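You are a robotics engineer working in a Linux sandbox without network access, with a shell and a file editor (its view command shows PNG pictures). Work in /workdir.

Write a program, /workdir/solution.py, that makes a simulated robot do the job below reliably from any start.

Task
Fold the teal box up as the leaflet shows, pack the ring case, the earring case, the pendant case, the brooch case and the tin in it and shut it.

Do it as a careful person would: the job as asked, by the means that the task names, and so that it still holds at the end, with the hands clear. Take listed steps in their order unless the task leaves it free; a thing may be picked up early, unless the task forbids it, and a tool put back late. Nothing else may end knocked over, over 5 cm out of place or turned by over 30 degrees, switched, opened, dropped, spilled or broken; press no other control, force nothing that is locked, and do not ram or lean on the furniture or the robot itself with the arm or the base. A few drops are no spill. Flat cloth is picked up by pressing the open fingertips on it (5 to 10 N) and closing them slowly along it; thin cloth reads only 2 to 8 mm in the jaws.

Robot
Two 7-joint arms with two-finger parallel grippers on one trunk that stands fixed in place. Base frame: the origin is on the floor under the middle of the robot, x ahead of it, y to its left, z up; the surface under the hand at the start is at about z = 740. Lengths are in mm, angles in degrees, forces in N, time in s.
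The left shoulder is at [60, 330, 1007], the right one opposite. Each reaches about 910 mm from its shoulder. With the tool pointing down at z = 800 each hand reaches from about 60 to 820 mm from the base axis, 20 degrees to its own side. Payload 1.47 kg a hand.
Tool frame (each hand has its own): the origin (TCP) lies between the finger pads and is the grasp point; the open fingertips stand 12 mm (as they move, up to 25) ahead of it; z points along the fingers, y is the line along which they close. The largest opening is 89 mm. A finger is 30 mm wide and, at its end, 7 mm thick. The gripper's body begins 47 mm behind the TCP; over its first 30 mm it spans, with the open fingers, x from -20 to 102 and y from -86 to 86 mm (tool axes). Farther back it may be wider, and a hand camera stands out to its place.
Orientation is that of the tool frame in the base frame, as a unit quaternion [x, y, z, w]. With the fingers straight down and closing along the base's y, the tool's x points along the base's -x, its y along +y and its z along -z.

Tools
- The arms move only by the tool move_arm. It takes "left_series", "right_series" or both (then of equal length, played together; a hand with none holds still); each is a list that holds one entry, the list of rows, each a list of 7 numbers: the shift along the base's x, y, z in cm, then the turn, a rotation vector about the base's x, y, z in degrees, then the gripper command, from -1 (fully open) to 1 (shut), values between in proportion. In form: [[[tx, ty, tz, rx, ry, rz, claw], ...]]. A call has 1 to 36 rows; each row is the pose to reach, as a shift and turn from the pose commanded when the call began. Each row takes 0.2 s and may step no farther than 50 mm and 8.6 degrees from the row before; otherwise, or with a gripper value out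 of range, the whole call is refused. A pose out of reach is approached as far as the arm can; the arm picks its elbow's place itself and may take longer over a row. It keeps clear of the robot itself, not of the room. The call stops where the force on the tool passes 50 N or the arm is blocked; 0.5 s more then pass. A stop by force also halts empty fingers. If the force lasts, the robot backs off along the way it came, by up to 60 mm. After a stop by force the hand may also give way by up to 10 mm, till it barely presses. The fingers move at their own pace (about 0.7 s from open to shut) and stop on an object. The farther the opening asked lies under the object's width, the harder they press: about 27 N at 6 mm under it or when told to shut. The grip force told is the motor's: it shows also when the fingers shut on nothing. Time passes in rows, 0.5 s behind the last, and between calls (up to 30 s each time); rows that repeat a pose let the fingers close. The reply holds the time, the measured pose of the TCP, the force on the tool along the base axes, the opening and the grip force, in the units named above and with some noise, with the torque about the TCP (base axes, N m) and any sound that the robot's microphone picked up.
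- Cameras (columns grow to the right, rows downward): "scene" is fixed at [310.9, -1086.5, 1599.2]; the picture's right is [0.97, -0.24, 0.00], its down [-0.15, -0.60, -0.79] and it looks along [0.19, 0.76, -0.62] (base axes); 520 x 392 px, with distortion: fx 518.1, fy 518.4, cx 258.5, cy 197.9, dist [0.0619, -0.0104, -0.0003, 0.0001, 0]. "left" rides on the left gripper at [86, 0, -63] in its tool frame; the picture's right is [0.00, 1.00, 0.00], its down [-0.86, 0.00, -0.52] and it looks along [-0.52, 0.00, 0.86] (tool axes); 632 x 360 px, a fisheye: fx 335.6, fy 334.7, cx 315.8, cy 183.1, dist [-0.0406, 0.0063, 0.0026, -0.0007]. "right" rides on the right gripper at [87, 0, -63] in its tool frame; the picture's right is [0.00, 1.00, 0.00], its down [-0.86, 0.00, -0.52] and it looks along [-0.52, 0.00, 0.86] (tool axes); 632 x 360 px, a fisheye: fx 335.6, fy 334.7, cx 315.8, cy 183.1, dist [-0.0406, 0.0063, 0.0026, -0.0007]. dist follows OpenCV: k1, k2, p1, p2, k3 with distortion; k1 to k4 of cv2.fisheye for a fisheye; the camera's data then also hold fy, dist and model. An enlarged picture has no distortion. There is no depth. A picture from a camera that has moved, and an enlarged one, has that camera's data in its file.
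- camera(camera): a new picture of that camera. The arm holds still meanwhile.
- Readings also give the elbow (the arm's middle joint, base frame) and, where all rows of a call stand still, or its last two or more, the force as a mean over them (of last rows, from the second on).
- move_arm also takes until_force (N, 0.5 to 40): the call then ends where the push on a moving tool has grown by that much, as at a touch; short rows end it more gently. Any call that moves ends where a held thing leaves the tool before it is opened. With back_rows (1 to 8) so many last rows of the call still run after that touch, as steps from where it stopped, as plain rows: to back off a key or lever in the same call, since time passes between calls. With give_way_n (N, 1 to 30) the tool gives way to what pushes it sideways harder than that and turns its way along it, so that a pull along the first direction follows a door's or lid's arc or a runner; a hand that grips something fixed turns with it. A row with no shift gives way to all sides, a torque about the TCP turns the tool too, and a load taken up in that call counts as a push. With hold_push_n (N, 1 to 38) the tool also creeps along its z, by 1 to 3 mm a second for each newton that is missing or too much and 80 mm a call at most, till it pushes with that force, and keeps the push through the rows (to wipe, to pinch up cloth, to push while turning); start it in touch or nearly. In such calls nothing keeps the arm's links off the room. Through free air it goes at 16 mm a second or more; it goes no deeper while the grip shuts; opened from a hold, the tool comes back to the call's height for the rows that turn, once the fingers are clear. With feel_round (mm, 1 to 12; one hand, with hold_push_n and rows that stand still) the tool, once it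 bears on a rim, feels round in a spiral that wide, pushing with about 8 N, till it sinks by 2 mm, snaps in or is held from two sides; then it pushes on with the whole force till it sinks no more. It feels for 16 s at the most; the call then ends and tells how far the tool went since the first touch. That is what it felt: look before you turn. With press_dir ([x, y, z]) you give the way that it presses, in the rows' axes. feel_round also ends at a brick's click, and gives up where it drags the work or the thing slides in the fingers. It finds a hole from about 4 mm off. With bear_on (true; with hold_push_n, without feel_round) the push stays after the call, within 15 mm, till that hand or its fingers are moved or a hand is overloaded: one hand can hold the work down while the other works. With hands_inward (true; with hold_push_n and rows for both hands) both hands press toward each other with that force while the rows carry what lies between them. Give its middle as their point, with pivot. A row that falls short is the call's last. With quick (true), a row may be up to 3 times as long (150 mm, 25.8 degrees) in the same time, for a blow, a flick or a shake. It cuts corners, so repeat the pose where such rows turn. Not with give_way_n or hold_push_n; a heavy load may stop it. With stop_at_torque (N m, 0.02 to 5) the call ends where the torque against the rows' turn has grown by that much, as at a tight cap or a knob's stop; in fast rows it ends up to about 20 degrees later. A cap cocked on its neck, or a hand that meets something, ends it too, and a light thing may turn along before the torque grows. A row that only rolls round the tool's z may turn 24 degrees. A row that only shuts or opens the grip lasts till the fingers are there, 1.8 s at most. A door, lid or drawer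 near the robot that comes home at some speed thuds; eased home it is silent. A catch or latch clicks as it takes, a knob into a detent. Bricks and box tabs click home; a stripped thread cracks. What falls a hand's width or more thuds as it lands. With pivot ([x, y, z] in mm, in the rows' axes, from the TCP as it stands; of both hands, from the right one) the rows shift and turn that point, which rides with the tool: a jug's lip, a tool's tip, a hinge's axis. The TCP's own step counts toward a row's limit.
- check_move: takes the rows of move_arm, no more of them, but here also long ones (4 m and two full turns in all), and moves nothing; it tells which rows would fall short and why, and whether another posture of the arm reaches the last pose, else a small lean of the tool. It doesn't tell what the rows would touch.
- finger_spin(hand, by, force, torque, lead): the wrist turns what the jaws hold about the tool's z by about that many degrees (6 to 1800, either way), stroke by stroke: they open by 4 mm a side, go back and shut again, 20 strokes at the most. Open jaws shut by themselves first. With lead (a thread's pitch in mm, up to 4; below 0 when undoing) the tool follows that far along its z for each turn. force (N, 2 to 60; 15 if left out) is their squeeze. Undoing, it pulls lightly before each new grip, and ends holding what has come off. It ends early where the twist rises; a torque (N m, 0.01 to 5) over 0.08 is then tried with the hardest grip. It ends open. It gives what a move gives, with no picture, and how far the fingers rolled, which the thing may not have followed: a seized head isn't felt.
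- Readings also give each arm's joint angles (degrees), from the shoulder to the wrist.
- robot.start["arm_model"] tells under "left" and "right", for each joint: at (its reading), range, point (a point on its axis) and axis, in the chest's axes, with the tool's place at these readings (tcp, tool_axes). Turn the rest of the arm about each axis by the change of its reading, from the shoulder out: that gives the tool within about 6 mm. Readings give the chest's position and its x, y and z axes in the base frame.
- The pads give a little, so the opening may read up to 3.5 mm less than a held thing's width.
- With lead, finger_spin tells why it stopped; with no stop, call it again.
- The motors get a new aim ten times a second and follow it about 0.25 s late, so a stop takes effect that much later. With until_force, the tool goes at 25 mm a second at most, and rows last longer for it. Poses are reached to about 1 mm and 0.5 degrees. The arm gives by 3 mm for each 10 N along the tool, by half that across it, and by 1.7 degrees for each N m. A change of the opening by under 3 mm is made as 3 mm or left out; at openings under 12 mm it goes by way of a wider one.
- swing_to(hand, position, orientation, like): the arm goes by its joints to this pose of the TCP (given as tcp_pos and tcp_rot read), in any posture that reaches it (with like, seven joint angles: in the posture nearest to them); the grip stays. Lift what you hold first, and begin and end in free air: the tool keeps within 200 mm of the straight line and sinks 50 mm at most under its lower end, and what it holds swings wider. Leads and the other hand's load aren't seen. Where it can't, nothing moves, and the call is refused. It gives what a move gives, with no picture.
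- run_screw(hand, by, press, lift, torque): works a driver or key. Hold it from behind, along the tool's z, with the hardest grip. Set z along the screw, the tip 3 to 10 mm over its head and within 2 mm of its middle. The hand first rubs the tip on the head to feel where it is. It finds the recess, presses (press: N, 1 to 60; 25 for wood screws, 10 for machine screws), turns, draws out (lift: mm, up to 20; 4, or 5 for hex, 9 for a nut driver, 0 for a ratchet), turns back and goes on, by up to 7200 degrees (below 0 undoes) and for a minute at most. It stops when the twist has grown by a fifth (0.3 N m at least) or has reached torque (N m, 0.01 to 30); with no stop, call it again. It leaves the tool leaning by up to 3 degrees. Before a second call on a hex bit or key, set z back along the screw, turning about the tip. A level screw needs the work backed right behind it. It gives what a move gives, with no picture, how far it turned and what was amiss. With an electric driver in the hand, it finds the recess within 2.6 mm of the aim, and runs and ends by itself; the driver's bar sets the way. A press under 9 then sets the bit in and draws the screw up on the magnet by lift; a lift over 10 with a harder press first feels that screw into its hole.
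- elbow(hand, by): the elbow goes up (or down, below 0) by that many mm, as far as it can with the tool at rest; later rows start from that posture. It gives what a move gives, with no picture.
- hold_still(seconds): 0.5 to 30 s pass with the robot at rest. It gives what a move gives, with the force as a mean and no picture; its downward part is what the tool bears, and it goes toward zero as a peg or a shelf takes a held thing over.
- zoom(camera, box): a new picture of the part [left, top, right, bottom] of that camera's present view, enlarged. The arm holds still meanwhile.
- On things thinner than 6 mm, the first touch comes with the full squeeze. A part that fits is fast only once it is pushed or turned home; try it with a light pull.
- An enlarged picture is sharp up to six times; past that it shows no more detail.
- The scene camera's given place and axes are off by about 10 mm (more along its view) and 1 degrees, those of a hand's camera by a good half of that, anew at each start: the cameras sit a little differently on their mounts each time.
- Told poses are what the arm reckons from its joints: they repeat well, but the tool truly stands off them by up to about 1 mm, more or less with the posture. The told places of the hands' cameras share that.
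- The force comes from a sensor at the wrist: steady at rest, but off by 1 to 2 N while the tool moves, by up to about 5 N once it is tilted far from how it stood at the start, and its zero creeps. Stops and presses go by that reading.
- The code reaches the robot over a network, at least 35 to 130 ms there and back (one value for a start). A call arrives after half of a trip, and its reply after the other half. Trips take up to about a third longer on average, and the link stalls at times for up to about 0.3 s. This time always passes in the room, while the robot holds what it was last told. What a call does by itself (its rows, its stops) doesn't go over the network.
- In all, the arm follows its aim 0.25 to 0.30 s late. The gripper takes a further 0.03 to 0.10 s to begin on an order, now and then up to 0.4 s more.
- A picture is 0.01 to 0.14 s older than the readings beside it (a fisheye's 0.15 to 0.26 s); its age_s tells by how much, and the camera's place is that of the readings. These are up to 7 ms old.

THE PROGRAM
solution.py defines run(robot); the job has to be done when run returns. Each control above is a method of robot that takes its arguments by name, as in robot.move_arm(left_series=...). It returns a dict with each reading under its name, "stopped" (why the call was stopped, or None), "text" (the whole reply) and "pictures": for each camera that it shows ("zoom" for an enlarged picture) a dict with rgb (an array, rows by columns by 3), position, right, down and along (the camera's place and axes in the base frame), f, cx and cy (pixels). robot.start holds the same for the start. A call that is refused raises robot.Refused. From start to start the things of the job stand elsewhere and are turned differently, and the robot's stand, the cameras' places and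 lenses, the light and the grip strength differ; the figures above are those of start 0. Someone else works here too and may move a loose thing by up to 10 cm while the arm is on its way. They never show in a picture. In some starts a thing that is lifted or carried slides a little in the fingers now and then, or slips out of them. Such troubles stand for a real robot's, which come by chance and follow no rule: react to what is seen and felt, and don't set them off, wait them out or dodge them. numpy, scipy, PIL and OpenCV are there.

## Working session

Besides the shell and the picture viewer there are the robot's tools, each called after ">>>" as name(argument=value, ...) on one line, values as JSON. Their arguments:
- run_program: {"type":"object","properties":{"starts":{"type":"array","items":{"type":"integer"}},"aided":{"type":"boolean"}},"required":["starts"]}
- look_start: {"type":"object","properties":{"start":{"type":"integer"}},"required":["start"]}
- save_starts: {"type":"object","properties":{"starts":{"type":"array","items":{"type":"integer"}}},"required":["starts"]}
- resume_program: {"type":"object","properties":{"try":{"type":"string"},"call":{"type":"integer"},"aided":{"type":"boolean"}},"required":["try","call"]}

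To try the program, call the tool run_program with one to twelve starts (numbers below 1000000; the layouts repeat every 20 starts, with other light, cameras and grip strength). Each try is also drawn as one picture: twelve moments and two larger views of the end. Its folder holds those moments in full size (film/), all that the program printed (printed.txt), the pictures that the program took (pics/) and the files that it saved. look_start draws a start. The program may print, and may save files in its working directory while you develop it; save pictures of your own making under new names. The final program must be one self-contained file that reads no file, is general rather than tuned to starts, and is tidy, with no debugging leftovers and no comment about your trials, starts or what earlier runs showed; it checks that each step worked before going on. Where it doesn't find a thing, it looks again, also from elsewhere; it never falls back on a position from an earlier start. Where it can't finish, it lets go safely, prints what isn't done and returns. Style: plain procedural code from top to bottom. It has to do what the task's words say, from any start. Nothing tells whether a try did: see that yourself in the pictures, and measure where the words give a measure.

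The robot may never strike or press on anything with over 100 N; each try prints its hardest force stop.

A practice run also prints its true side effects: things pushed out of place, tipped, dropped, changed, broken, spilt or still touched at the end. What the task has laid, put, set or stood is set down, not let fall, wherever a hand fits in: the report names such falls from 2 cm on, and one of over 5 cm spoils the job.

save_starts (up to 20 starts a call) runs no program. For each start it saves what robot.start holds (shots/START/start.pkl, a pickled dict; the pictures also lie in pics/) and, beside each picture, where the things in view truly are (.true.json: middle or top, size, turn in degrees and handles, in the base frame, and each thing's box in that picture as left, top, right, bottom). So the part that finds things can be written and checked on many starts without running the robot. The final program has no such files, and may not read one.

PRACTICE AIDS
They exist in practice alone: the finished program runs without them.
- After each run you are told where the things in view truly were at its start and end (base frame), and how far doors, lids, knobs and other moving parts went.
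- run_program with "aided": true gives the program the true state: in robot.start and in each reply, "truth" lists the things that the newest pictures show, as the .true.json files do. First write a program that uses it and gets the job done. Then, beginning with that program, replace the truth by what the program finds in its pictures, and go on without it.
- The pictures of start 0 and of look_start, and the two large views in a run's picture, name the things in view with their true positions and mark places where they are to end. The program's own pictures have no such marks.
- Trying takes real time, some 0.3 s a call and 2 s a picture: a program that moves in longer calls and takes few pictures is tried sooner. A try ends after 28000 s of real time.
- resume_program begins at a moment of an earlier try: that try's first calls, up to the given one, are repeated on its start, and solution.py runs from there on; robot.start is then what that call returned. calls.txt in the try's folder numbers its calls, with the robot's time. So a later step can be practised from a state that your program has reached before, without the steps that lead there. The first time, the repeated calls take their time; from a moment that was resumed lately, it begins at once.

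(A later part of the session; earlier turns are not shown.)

```bash
cd /workdir; ls; ls dev runs; cat dev/lib0.py
```

```text
dev
pics
runs
shots
solution.py
start0
v
dev:
L
e1.py
e2.py
e3.py
e4.py
e5.py
e6.py
e7.py
lib0.py
lib1.py
lib2.py
m.py
rect.py

runs:
002_start7
004_start0
005_start0
006_start0
007_start0
008_start0
009_start0
010_start0
011_start0
import numpy as np, cv2, pickle
from scipy.spatial.transform import Rotation as Rot
S={}
H=('left','right')
def init(robot):
    S['robot']=robot; S['r']=robot.start; S['log']=[]
    S['cmd']={h:meas(h) for h in H}
    S['claw']={h:(-1.0 if robot.start[h+'_finger_gap']>85 else 1.0) for h in H}
def meas(h):
    r=S['r']; return np.array(r[h+'_tcp_pos'],float),Rot.from_quat(r[h+'_tcp_rot']).as_matrix()
def unit(v):
    v=np.array(v,float); return v/np.linalg.norm(v)
def rot(axis,deg): return Rot.from_rotvec(unit(axis)*np.radians(deg)).as_matrix()
def frame(z,x):
    z=unit(z); x=np.array(x,float); x=unit(x-z*(x@z)); return np.column_stack([x,np.cross(z,x),z])
DOWN=frame([0,0,-1],[-1,0,0])
def report(tag=''):
    r=S['r']
    print(f"[{tag}] t={r['time']} stop={r['stopped']}",*[f"| {h[0]} p={r[h+'_tcp_pos']} F={r[h+'_contact_force']} gap={r[h+'_finger_gap']}" for h in H])
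def move(left=None,right=None,step=40,turn=7,tag=None,**kw):
    """lists of (pos,R,claw[,nrows]) waypoints, same length"""
    W={h:w for h,w in (('left',left),('right',right)) if w is not None}
    W={h:([w] if isinstance(w,tuple) else w) for h,w in W.items()}
    n=len(next(iter(W.values())))
    rows={h:[] for h in W}; cur={h:(*S['cmd'][h],S['claw'][h]) for h in W}
    for i in range(n):
        k=1; tgt={}
        for h in W:
            w=W[h][i]; p0,R0,c0=cur[h]
            p=p0 if w[0] is None else np.array(w[0],float); R=R0 if w[1] is None else w[1]; c=c0 if w[2] is None else w[2]
            tgt[h]=(p,R,c)
            k=max(k,int(np.ceil(np.linalg.norm(p-p0)/step-1e-6)),int(np.ceil(np.degrees(Rot.from_matrix(R@R0.T).magnitude())/turn-1e-6)),w[3] if len(w)>3 else 1)
        for h in W:
            p0,R0,c0=cur[h]; p,R,c=tgt[h]; rv=Rot.from_matrix(R@R0.T).as_rotvec()
            for j in range(1,k+1): rows[h].append((p0+(p-p0)*j/k,Rot.from_rotvec(rv*j/k).as_matrix()@R0,c))
            cur[h]=tgt[h]
    N=len(next(iter(rows.values())))
    for a in range(0,N,36):
        args={}
        for h in W:
            p0,R0=S['cmd'][h]
            args[h+'_series']=[[[*map(float,(p-p0)/10),*map(float,np.degrees(Rot.from_matrix(R@R0.T).as_rotvec())),float(c)] for p,R,c in rows[h][a:a+36]]]
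        r=S['r']=S['robot'].move_arm(**args,**kw)
        for h in W:
            p,R,c=rows[h][a:a+36][-1]; S['claw'][h]=c
            S['cmd'][h]=meas(h) if (r['stopped'] or kw.get('hold_push_n') or kw.get('give_way_n')) else (p,R)
        for ln in r['text'].split('\n'):
            if not ln.startswith(('time','left_','right_','chest','left joints','right joints','stops so','stopped in')) and ln.strip(): print('   TXT',ln[:200])
        if r['stopped']: break
    if tag is not None: report(tag)
    return r
def shot(cam,name=None,box=None):
    r=S['robot'].camera(camera=cam) if box is None else S['robot'].zoom(camera=cam,box=[int(b) for b in box])
    p=r['pictures'][cam if box is None else 'zoom']
    if name:
        cv2.imwrite(name+'.png',p['rgb'][:,:,::-1]); pickle.dump((p,{k:v for k,v in S['r'].items() if k!='pictures'},r.get('truth')),open(name+'.pkl','wb'))
    S['truth']=r.get('truth')
    return p
def project(p,X):
    X=np.atleast_2d(X)-p['position']; x,y,z=X@p['right'],X@p['down'],X@p['along']
    if p.get('model')=='fisheye':
        r=np.hypot(x,y)+1e-9; t=np.arctan2(r,z); k=p['dist']; d=t*(1+k[0]*t**2+k[1]*t**4+k[2]*t**6+k[3]*t**8)
        u,v=x/r*d,y/r*d
    else:
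        u,v=x/z,y/z
        if 'dist' in p:
            k=p['dist']; r2=u*u+v*v; f=1+k[0]*r2+k[1]*r2**2+k[4]*r2**3
            u,v=u*f+2*k[2]*u*v+k[3]*(r2+2*u*u),v*f+k[2]*(r2+2*v*v)+2*k[3]*u*v
    return np.column_stack([p['cx']+p['f']*u,p['cy']+p.get('fy',p['f'])*v])
def zoom_at(cam,p,X,half,name=None):
    u,v=project(p,X)[0]; h,w=p['rgb'].shape[:2]; hy=half*h/w
    u=np.clip(u,half,w-half); v=np.clip(v,hy,h-hy)
    return shot(cam,name,[u-half,v-hy,u+half,v+hy])
def look_pose(campos,target,xhint):
    """tool pose that puts the hand camera at campos looking at target; tool x leans toward xhint"""
    A=frame(np.array(target,float)-campos,xhint)
    R=A@frame([-0.517,0,0.856],[1,0,0]).T
    return np.array(campos,float)-R@[86,0,-63],R
def truth():
    return {t['name']:t for t in (S.get('truth') or S['r'].get('truth') or [])}
```

```bash
cd /workdir; cat dev/lib1.py dev/lib2.py dev/e7.py; cat dev/m.py; cat dev/L
```

```text
JP=np.array([[0,0,0],[0,0,0],[0,0,293],[52.5,0,293],[-25,0,635.5],[-25,0,635.5],[-101,0,732.5],[-101,0,882.3]],float)
JR=np.array([[-175,175],[-116,118],[-175,175],[-3,181],[-175,175],[-95,178],[-175,175]],float)
SG={'left':1,'right':-1}
def fk(h,q):
    R=np.eye(3); p=np.array([60,330.*SG[h],1007]); P=[];A=[];Rs=[]
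    for i in range(7):
        a=np.array([0,1.,0]) if i%2 else np.array([0,0,-1.*SG[h]])
        P.append(p);A.append(R@a); R=R@rot(a,q[i]); Rs.append(R); p=p+R@(JP[i+1]-JP[i])
    return p,R@np.diag([-1.,-1,1]),np.array(P),np.array(A),Rs
def ik(h,pos,R,q0,j3=None,it=80):
    q=np.array(q0,float)
    for _ in range(it):
        p,Rq,P,A,_r=fk(h,q)
        e=np.r_[pos-p,300*Rot.from_matrix(R@Rq.T).as_rotvec()]
        J=np.vstack([np.cross(A,p-P).T,300*A.T])
        if j3 is not None:
            J=np.vstack([J,[0,0,100,0,0,0,0]]); e=np.r_[e,100*np.radians(j3-q[2])]
        if np.abs(e).max()<.05: break
        d=np.degrees(J.T@np.linalg.solve(J@J.T+25*np.eye(len(e)),e))
        q=np.clip(q+d*min(1,20/np.abs(d).max()),JR[:,0],JR[:,1])
    return q,np.abs(e[:6]).max()
def posture(h,pos,R,j3=0):
    best=None
    d=np.array(pos)-R[:,2]*200-[60,330*SG[h],0]
    for j7 in (-140,-50,50,140):
        q,e=ik(h,np.array(pos,float),R,[-SG[h]*np.degrees(np.arctan2(d[1],d[0])),0,j3,120,0,65,j7],j3)
        c=e+max(0,abs(q[6])-150)*.01+abs(q[4])*.001
        if best is None or c<best[0]: best=(c,q,e)
    return best[1],best[2]
def swing(h,pos,R,j3=0,tag=None):
    q,e=posture(h,pos,R,j3)
    S['r']=S['robot'].swing_to(hand=h,position=[float(x) for x in pos],orientation=[float(x) for x in Rot.from_matrix(R).as_quat()],like=[float(x) for x in q])
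    S['cmd'][h]=(np.array(pos,float),R)
    if tag: report(tag); print('   want',q.round(0),round(e,1),'got',S['r'][h+'_joint angles'],S['r'][h+'_elbow'])
Z=np.array([0,0,1.])
def setbox():
    T=truth(); b=T['teal box']
    a=np.radians(b['yaw']-180)
    ws=[t for n,t in T.items() if n in('teal box lid','teal box inner wall','teal box lid flap') and abs(t['now'])<1]
    if ws:
        w=max(ws,key=lambda t:np.linalg.norm(np.subtract(t['centre'],b['centre']))); d=np.subtract(w['centre'],b['centre'])*(1 if 'inner' in w['name'] else -1)
        a=np.arctan2(-d[0],d[1])
    S['O']=np.array([*b['centre'][:2],740.]); S['U']=np.array([np.cos(a),np.sin(a),0]); S['V']=np.array([-np.sin(a),np.cos(a),0])
def B(u,v,z): return S['O']+u*S['U']+v*S['V']+z*Z
def D(u,v,z): return u*S['U']+v*S['V']+z*Z
def loc(X,d=False):
    X=np.array(X)-(0 if d else S['O']); return np.array([X@S['U'],X@S['V'],X[2]])
def angles(tag='',cam='scene',name=None):
    shot(cam,name); T=truth()
    print('  ANG',tag,{n[9:]:t['now'] for n,t in T.items() if 'now' in t and abs(t['now'])>.4},T.get('teal box',{}).get('centre'),T.get('teal box',{}).get('yaw'),'tilt',T.get('teal box',{}).get('tilt'))
def rep(h,tag=''):
    r=S['r']; print(f"[{tag}] t={r['time']} {h[0]} tcp={loc(r[h+'_tcp_pos']).round(1)} F={loc(r[h+'_contact_force'],1).round(1)} gap={r[h+'_finger_gap']}",r['stopped'] or '')
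def snap(name,X=None,half=75):
    zoom_at('scene',S['robot'].start['pictures']['scene'] if 'scene' in S['robot'].start.get('pictures',{}) else S.setdefault('sc',None) or S.__setitem__('sc',shot('scene')) or S['sc'],B(0,0,30) if X is None else X,half,name)
    T=truth()
    print('  ANG',name,{n[9:]:t['now'] for n,t in T.items() if 'now' in t and abs(t['now'])>.4},T.get('teal box',{}).get('centre'),T.get('teal box',{}).get('yaw'),'tilt',T.get('teal box',{}).get('tilt'))
def print(*a,**k):
    with open('log.txt','a') as f: f.write(' '.join(str(x) for x in a)+'\n')
def mf(h): return np.array(S['r'].get(h+'_mean force',S['r'][h+'_contact_force']))
def rep(h,tag=''):
    r=S['r']; print(f"[{tag}] t={r['time']} {h[0]} tcp={loc(r[h+'_tcp_pos']).round(1)} F={loc(mf(h)-S.get('F0'+h,0),1).round(1)} gap={r[h+'_finger_gap']}",(r['stopped'] or '')[:70])
def go(h,p,R=None,c=None,n=1,settle=2,**kw):
    return move(**{h:[(p,R,c,n)]+[(None,None,None,settle)]*(settle>0)},**kw)
def zero(h):
    move(**{h:[(None,None,None,3)]}); S['F0'+h]=mf(h)
def force(h): return mf(h)-S.get('F0'+h,0)
np.set_printoptions(suppress=True,linewidth=200)
FH,BH='left','right'
def gap_of(c): return 44.45*(1-c)
def claw_of(g): return 1-g/44.45
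def reach(g): return -30+np.sqrt(55**2-(g/2-8.6)**2)
def tip(h):
    p,R=meas(h); return loc(p+reach(S['r'][h+'_finger_gap'])*R[:,2])
def Fl(h): return loc(force(h),1)
def tool(z,x): return frame(D(*z),D(*x))
def at(t,R,g=0,n=1): return (B(*t)-reach(g)*R[:,2],R,claw_of(g),n)
def to(h,*w,**kw): return move(**{h:list(w)},**kw)
STILL=(None,None,None,2)
def nudge(h,d,settle=2): return go(h,S['cmd'][h][0]+D(*d),settle=settle)
def down(h,t,R,g=0,f=8):
    r=to(h,at(t,R,g),until_force=f,step=5)
    if r['stopped']: rep(h,'DOWN STOPPED')
    return not r['stopped']
def resync():
    shot('scene'); setbox(); b=truth()['teal box']; print('  box',b['centre'],b['yaw'],b['tilt'])
def state(tag=''):
    T={}
    for c in ('scene','left','right'): shot(c); T.update(truth())
    print('  STATE',tag,{n[9:]:t['now'] for n,t in T.items() if 'now' in t and abs(t['now'])>.9},T['teal box']['centre'],T['teal box']['yaw'],T['teal box']['tilt'])
def tr(name):
    for c in ('scene','left','right'):
        shot(c); T=truth()
        if 'teal box '+name in T: return T['teal box '+name]['now']
def lean(h,u,v,R,lat=(0,0),N=35):
    low=3+np.abs(R[2,:2])@[15,7]
    to(h,at((u,v,95),R)); to(h,at((u,v,low+20),R),step=20); down(h,(u,v,low+2),R); zero(h)
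    for want in (5,14,24,N,N,N):
        F=Fl(h); e=np.array([*(np.array(lat)*want/N-F[:2]),want-F[2]])
        if want==N and np.abs(e).max()<3: break
        nudge(h,-e*[.6,.6,.35]-[0,0,2*(F[2]<1)])
    rep(h,'lean')
def unlean(h,up=90):
    p,R=meas(h); to(h,(p+Z*2,R,None,3),(p+Z*up,R,None))
def cs(a): return np.cos(np.radians(a)),np.sin(np.radians(a))
def seat(h,hinge,out,L,R,N):
    """fingertip on the table, pushing on the free edge"""
    p=hinge+out*(L+12); p[2]=0
    to(h,at(p+[0,0,tip(h)[2]],R),at(p+[0,0,14],R),step=20); down(h,p+[0,0,2],R); zero(h)
    for i in range(8):
        nudge(h,(0,0,-1.2))
        if Fl(h)[2]>1.5: break
    for i in range(12):
        F=Fl(h); n=F@out
        if n>N-1.5: break
        nudge(h,-out*np.clip((N-n)*.6,1,5)+[0,0,.25*(F[2]-2)])
    rep(h,'seat')
def lift(h,out,L,a0,a1,N,T=4):
    e=lambda a:out*cs(a)[0]+Z*cs(a)[1]
    C=np.array([.65,.65,.3]); p0=S['cmd'][h][0]; F0=Fl(h); c0=tip(h)
    to(h,*[(p0+D(*(L*(e(a)-e(a0))-C*(N*e(a)-T*min(1,(a-a0)/15)*e(a+90)-F0))),None,None) for a in np.linspace(a0,a1,7)[1:]],STILL)
    r=tip(h)-c0+L*e(a0); a=np.degrees(np.arctan2(r[2],r@out)); F=Fl(h)
    print(f'  lift a={a:.1f} r={np.linalg.norm(r):.1f} N={F@e(a):.1f} T={-F@e(a+90):.1f}')
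    return a,np.linalg.norm(F)
def letgo(h,out,d=30):
    p,_=meas(h); to(h,(p+D(*out)*3,None,None,1),(p+D(*out)*d,None,None,3))
def side(h,su,R,name,dwell=0):
    out=np.array([su,0,0.]); hinge=np.array([su*101.5,(30 if h==FH else -30),1.5])
    to(h,at(hinge+out*70+Z*60,R))
    seat(h,hinge,out,58,R,14); lift(h,out,58,0,36,14); print('   ',tr(name)); letgo(h,out,22); a0=tr(name); print('  rest',a0)
    seat(h,hinge,out,58,R,7); c=tip(h); a,f=lift(h,out,58,a0,60,7); print('   ',tr(name))
    r=50
    def P(a):
        c,s=cs(a); return hinge+out*((58 if a<90 else r)*c+1.5*s+7)+Z*(58*s-8 if a<90 else r*s-1.5*c)
    to(h,*[at(P(a),R) for a in np.arange(68,124,7.5)],at(P(123),R),STILL); print('  over',Fl(h).round(1),tr(name))
    if dwell: S['r']=S['robot'].hold_still(seconds=dwell); print('  dwell',Fl(h).round(1))
    to(h,at(P(105),R),at(P(90)+Z*3,R),at(P(90)+out*40+Z*8,R),at(P(90)+out*40+Z*50,R),step=15); print('  rest',tr(name))
def ear(h,su,sv,R,name):
    P=lambda u,v,z=30:at((su*u,sv*(78.3+v),z),R)
    to(h,P(150,45,100)); down(h,(su*150,sv*123.3,30),R); zero(h)
    for u,v in ((90,45),(72,32),(68,12),(70,-12),(74,-24)):
        to(h,P(u,v),STILL,step=10); print('  ear',u,v,Fl(h).round(1),tr(name),tr(name.split()[0]+' side'))
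    to(h,P(68,10),P(62,50),P(62,50,100),step=15); print('  rest',tr(name))
def run(robot):
    init(robot); setbox()
    RF=tool((0,-.3,-1),(0,1,0)); RB=tool((0,.3,-1),(0,-1,0))
    VF=tool((0,0,-1),(0,1,0)); VB=tool((0,0,-1),(0,-1,0))
    swing(FH,B(0,150,200),RF,0); swing(BH,B(-100,-60,200),VB,0)
    move(left=(None,None,1,4),right=(None,None,1,4))
    lean(FH,30,50,RF,lat=(7,0)); resync()
    side(BH,-1,tool((-.05,0,-1),(0,-1,0)),'right side',30)
    to(BH,at((-60,-130,120),RB)); unlean(FH); to(FH,at((120,90,110),tool((.17,0,-1),(0,1,0))))
    lean(BH,-25,-50,RB,lat=(-7,0)); resync()
    side(FH,1,tool((.17,0,-1),(0,1,0)),'left side',0); resync()
    ear(FH,1,1,tool((.17,0,-1),(0,1,0)),'left front ear')
    to(FH,at((0,150,110),VF))
    ear(FH,-1,1,VF,'right front ear')
    to(FH,at((0,150,110),RF)); unlean(BH); to(BH,at((0,-130,110),VB))
    lean(FH,0,30,RF); resync()
    ear(BH,-1,-1,VB,'right back ear')
    to(BH,at((0,-150,110),VB))
    ear(BH,1,-1,tool((.17,0,-1),(0,-1,0)),'left back ear')
    to(BH,at((0,-150,110),RB)); unlean(FH); to(FH,at((0,200,120),VF))
    state(); snap('ears',half=90)
import sys,glob,cv2,numpy as np,os
run=sorted(glob.glob('/workdir/runs/*'))[-1] if sys.argv[1]=='.' else glob.glob(f'/workdir/runs/{sys.argv[1]}*')[0]
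cols=int(sys.argv[2]); sc=float(sys.argv[3])
fs=[]
for a in sys.argv[4:]: fs+=sorted(glob.glob(f'{run}/{a}.png'),key=os.path.getmtime if not a.startswith(('pics','film')) else None)
ims=[]
for f in fs:
    im=cv2.imread(f); im=cv2.resize(im,None,fx=sc,fy=sc,interpolation=cv2.INTER_AREA); im=(255*(im/255.)**.75).astype(np.uint8)
    cv2.putText(im,os.path.basename(f)[:-4],(3,14),0,.5,(0,0,255),1); ims.append(im)
h=max(i.shape[0] for i in ims);w=max(i.shape[1] for i in ims)
ims=[np.pad(i,((0,h-i.shape[0]),(0,w-i.shape[1]),(0,0))) for i in ims]
while len(ims)%cols: ims.append(ims[0]*0)
cv2.imwrite('/workdir/v/m.png',np.vstack([np.hstack(ims[i:i+cols]) for i in range(0,len(ims),cols)])); print(run,len(fs))
#!/bin/bash
cat $(ls -d /workdir/runs/${1}* | tail -1)/log.txt | cut -c1-${2:-230}
```

```bash
cd /workdir; dev/L 011 | tail -80; ls runs/011_start0 shots/0 shots/0/pics; python3 dev/m.py . 1 1 ears
```

```text
[lean] t=28.2 l tcp=[29.  57.4 30.3] F=[ 4.7  0.4 31.4] gap=0.0 
  box [536.0, 15.0, 741.0] 177.0 0
[seat] t=41.1 r tcp=[-164.2  -29.8   24.2] F=[-13.5  -2.5   8.4] gap=0.0 
  lift a=35.4 r=56.1 N=10.1 T=4.1
    34.3
  rest 12.1
[seat] t=53.3 r tcp=[-169.9  -29.9   24.2] F=[-6.1 -1.5  5. ] gap=0.0 
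  lift a=61.1 r=58.1 N=6.3 T=3.4
    62.5
  over [-2.   0.7  1.6] 118.9
  dwell [-1.9  0.8  1.5]
  rest 69.8
[lean] t=109.0 r tcp=[-22.1 -56.3  29.5] F=[-7.5 -0.2 31.9] gap=0.0 
  box [539.0, 15.0, 741.0] 179.0 0
[seat] t=123.5 l tcp=[159.9  33.3  25.4] F=[13.  -0.3  0.3] gap=0.0 
  lift a=36.8 r=56.8 N=9.7 T=3.7
    36.7
  rest 13.8
[seat] t=136.1 l tcp=[168.1  30.7  27.1] F=[ 6.2 -1.1  0.4] gap=0.0 
  lift a=60.5 r=61.7 N=9.1 T=2.8
    58.5
  over [ 0.3 -0.2 -1.1] 124.8
  rest 64.1
  box [538.0, 16.0, 741.0] -180.0 0
  ear 90 45 [ 6.3  0.2 -0.4] 22.1 106.6
  ear 72 32 [13.2 12.1 -0.2] 23.2 111.4
  ear 68 12 [12.7 19.1  6.4] 23.1 120.2
  ear 70 -12 [5.6 4.2 4.7] -5.0 137.1
  ear 74 -24 [2.3 2.  2.3] -3.2 135.7
  rest 1.8
  ear 90 45 [-0.4  0.5  0.1] 40.8 89.7
  ear 72 32 [-0.4  0.2  0.1] 66.7 87.3
  ear 68 12 [-0.   0.8  0.1] 90.3 81.6
  ear 70 -12 [0.3 0.5 0.1] 120.2 74.0
  ear 74 -24 [0.3 0.7 0.1] 134.2 70.3
  rest 69.7
[lean] t=201.7 l tcp=[ 1.  36.8 30.4] F=[-1.5 -0.  31.2] gap=0.0 
  box [535.0, 14.0, 741.0] -177.0 0
  ear 90 45 [-1.  -0.2 -0.2] 35.4 90.4
  ear 72 32 [-0.4 -0.9  0.2] 68.3 87.1
  ear 68 12 [-0.2 -1.1  0.2] 99.1 80.2
  ear 70 -12 [ 0.3 -0.6  0.1] 130.3 70.8
  ear 74 -24 [ 0.3 -0.6  0. ] 142.4 67.8
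  rest 75.0
  ear 90 45 [ 8.1 -0.1 -1. ] 13.3 111.0
  ear 72 32 [ 0.3 -0.3 -0.1] 6.4 94.8
  ear 68 12 [ 0.3 -0.2 -0.1] 2.9 86.9
  ear 70 -12 [ 0.1 -0.3 -0. ] 1.5 82.7
  ear 74 -24 [ 0.1  0.  -0. ] 1.5 78.0
  rest 1.5
  STATE  {'left back ear': 1.5, 'inner wall': 1.1, 'right back ear': 74.9} [476.0, 35.0, 742.0] 179.0 0
  ANG ears {'left back ear': 1.5, 'left front ear': 0.8, 'inner wall': 1.1, 'wall top': 0.7, 'right back ear': 74.9} [476.0, 35.0, 742.0] 179.0 tilt 0
runs/011_start0:
calls.txt
ears.pkl
ears.png
film
film.png
log.txt
pics
printed.txt
solution.py

shots/0:
pics
start.pkl

shots/0/pics:
000_left.json
000_left.png
000_left.true.json
000_right.json
000_right.png
000_right.true.json
000_scene.json
000_scene.png
000_scene.true.json
/workdir/runs/011_start0 1
```

View /workdir/start0/pics/000_scene.png

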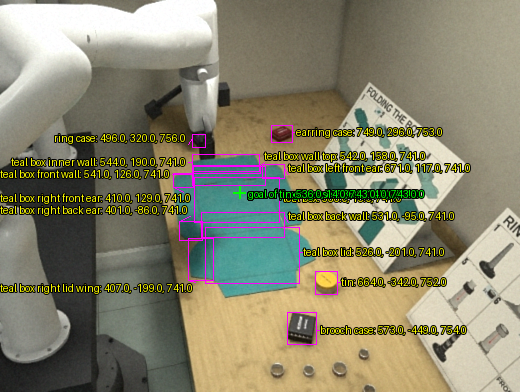

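View /workdir/v/m.png

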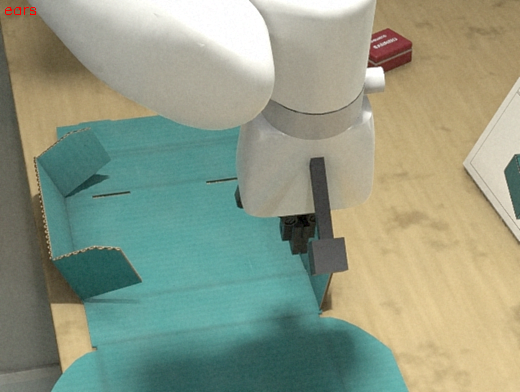

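```bash
cd /workdir; ls v; ls runs/004_start0 runs/002_start7; cat shots/0/pics/000_scene.true.json | head -c 2500
```

```text
all_left.png
all_right.png
all_scene.png
blank.png
grip.png
leaf.png
m.png
runs/002_start7:
calls.txt
film
film.png
leaf0.png
leaf1.png
leaf2.png
leaf3.png
leaf4.png
pics
printed.txt
solution.py

runs/004_start0:
calls.txt
film
film.png
ga-1.pkl
ga-1.png
ga0.pkl
ga0.png
ga1.pkl
ga1.png
gb-1.pkl
gb-1.png
gb0.pkl
gb0.png
gb1.pkl
gb1.png
pics
printed.txt
solution.py
top0.pkl
top0.png
top1.pkl
top1.png
top2.pkl
top2.png
top3.pkl
top3.png
top4.pkl
top4.png
top5.pkl
top5.png
top6.pkl
top6.png
za-1.pkl
za-1.png
za0.pkl
za0.png
za1.pkl
za1.png
zb-1.pkl
zb-1.png
zb0.pkl
zb0.png
zb1.pkl
zb1.png
{"time_s": 0.0, "things": [{"name": "teal box", "centre": [536.0, 15.0, 741.0], "size": [203.0, 163.0, 3.0], "yaw": 177.0, "tilt": 0, "foot_top_z": [740.0, 743.0], "box": [194, 177, 279, 222]}, {"name": "ring case", "centre": [496.0, 320.0, 756.0], "size": [46.0, 46.0, 32.0], "yaw": 15.0, "tilt": 0, "foot_top_z": [740.0, 772.0], "box": [192, 134, 205, 147]}, {"name": "teal box inside", "top": [536.0, 14.0, 743.0], "size": [176.0, 126.0], "yaw": 177.0}, {"name": "earring case", "centre": [749.0, 296.0, 753.0], "size": [55.0, 42.0, 26.0], "yaw": 25.0, "tilt": 0, "foot_top_z": [740.0, 766.0], "box": [271, 125, 292, 142]}, {"name": "pendant case", "centre": [498.0, 411.0, 753.0], "size": [70.0, 46.0, 26.0], "yaw": 91.0, "tilt": 0, "foot_top_z": [740.0, 766.0]}, {"name": "brooch case", "centre": [573.0, -449.0, 754.0], "size": [50.0, 50.0, 28.0], "yaw": -118.0, "tilt": 0, "foot_top_z": [740.0, 768.0], "box": [287, 312, 316, 344]}, {"name": "tin", "centre": [664.0, -342.0, 752.0], "size": [47.0, 47.0, 24.0], "yaw": 113.0, "tilt": 0, "foot_top_z": [740.0, 764.0], "box": [315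, 271, 337, 294]}, {"name": "teal box inner wall", "centre": [544.0, 190.0, 741.0], "handles": [[544.0, 211.0, 741.0]], "moves": "turns", "axis": [1.0, -0.04, 0.0], "pivot": [542.0, 162.0, 741.0], "now": -0.0, "shut_open": [90.0, 0.0], "box": [192, 154, 259, 171]}, {"name": "teal box wall top", "centre": [542.0, 158.0, 741.0], "moves": "turns", "axis": [1.0, -0.04, 0.0], "pivot": [542.0, 155.0, 741.0], "now": -0.0, "shut_open": [90.0, 0.0], "box": [193, 165, 260, 173]}, {"name": "teal box right front ear", "centre": [410.0, 129.0, 741.0], "handles": [[415.0, 151.0, 741.0]], "moves": "turns", "axis": [1.0, -0.04, 0.0], "pivot": [408.0, 99.0, 741.0], "now": -0.0, "shut_open": [90.0, 0.0], "box": [173, 173, 193, 187]}, {"name": "teal box front wall", "centre": [541.0, 126.0, 741.0], "moves": "turns", "axis": [1.0, -0.04, 0.0], "pivot": [539.0, 97.0, 741.0], "now": -0.0, "shut_open": [90.0, 0.0], "box": [192, 166, 265, 185]}, {"name": "teal box right lid wing", "centre": [407.0, -199.0, 741.0], "handles": [[387.0, -212.0, 741.0]], "moves": "turns", "axis": [0.04, 1.0, 0.0], "pivot": [430.0, -196.0, 741.0], "now": 0.0, "shut_open": [90.0, 0.0], "box": [188, 238, 213, 280]}, {"name": "teal box right back ear", "centre": [401.0, -86.0, 741.0], "handles": [[404.0, -109.0, 741.0]], "moves": "turns", "axis": [-1.0, 0.04, 0.0], "pivot": [401.0, -57.0, 741.0], "now": 0.0, "shut_open": [90.0, 0.0], "box": 
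```

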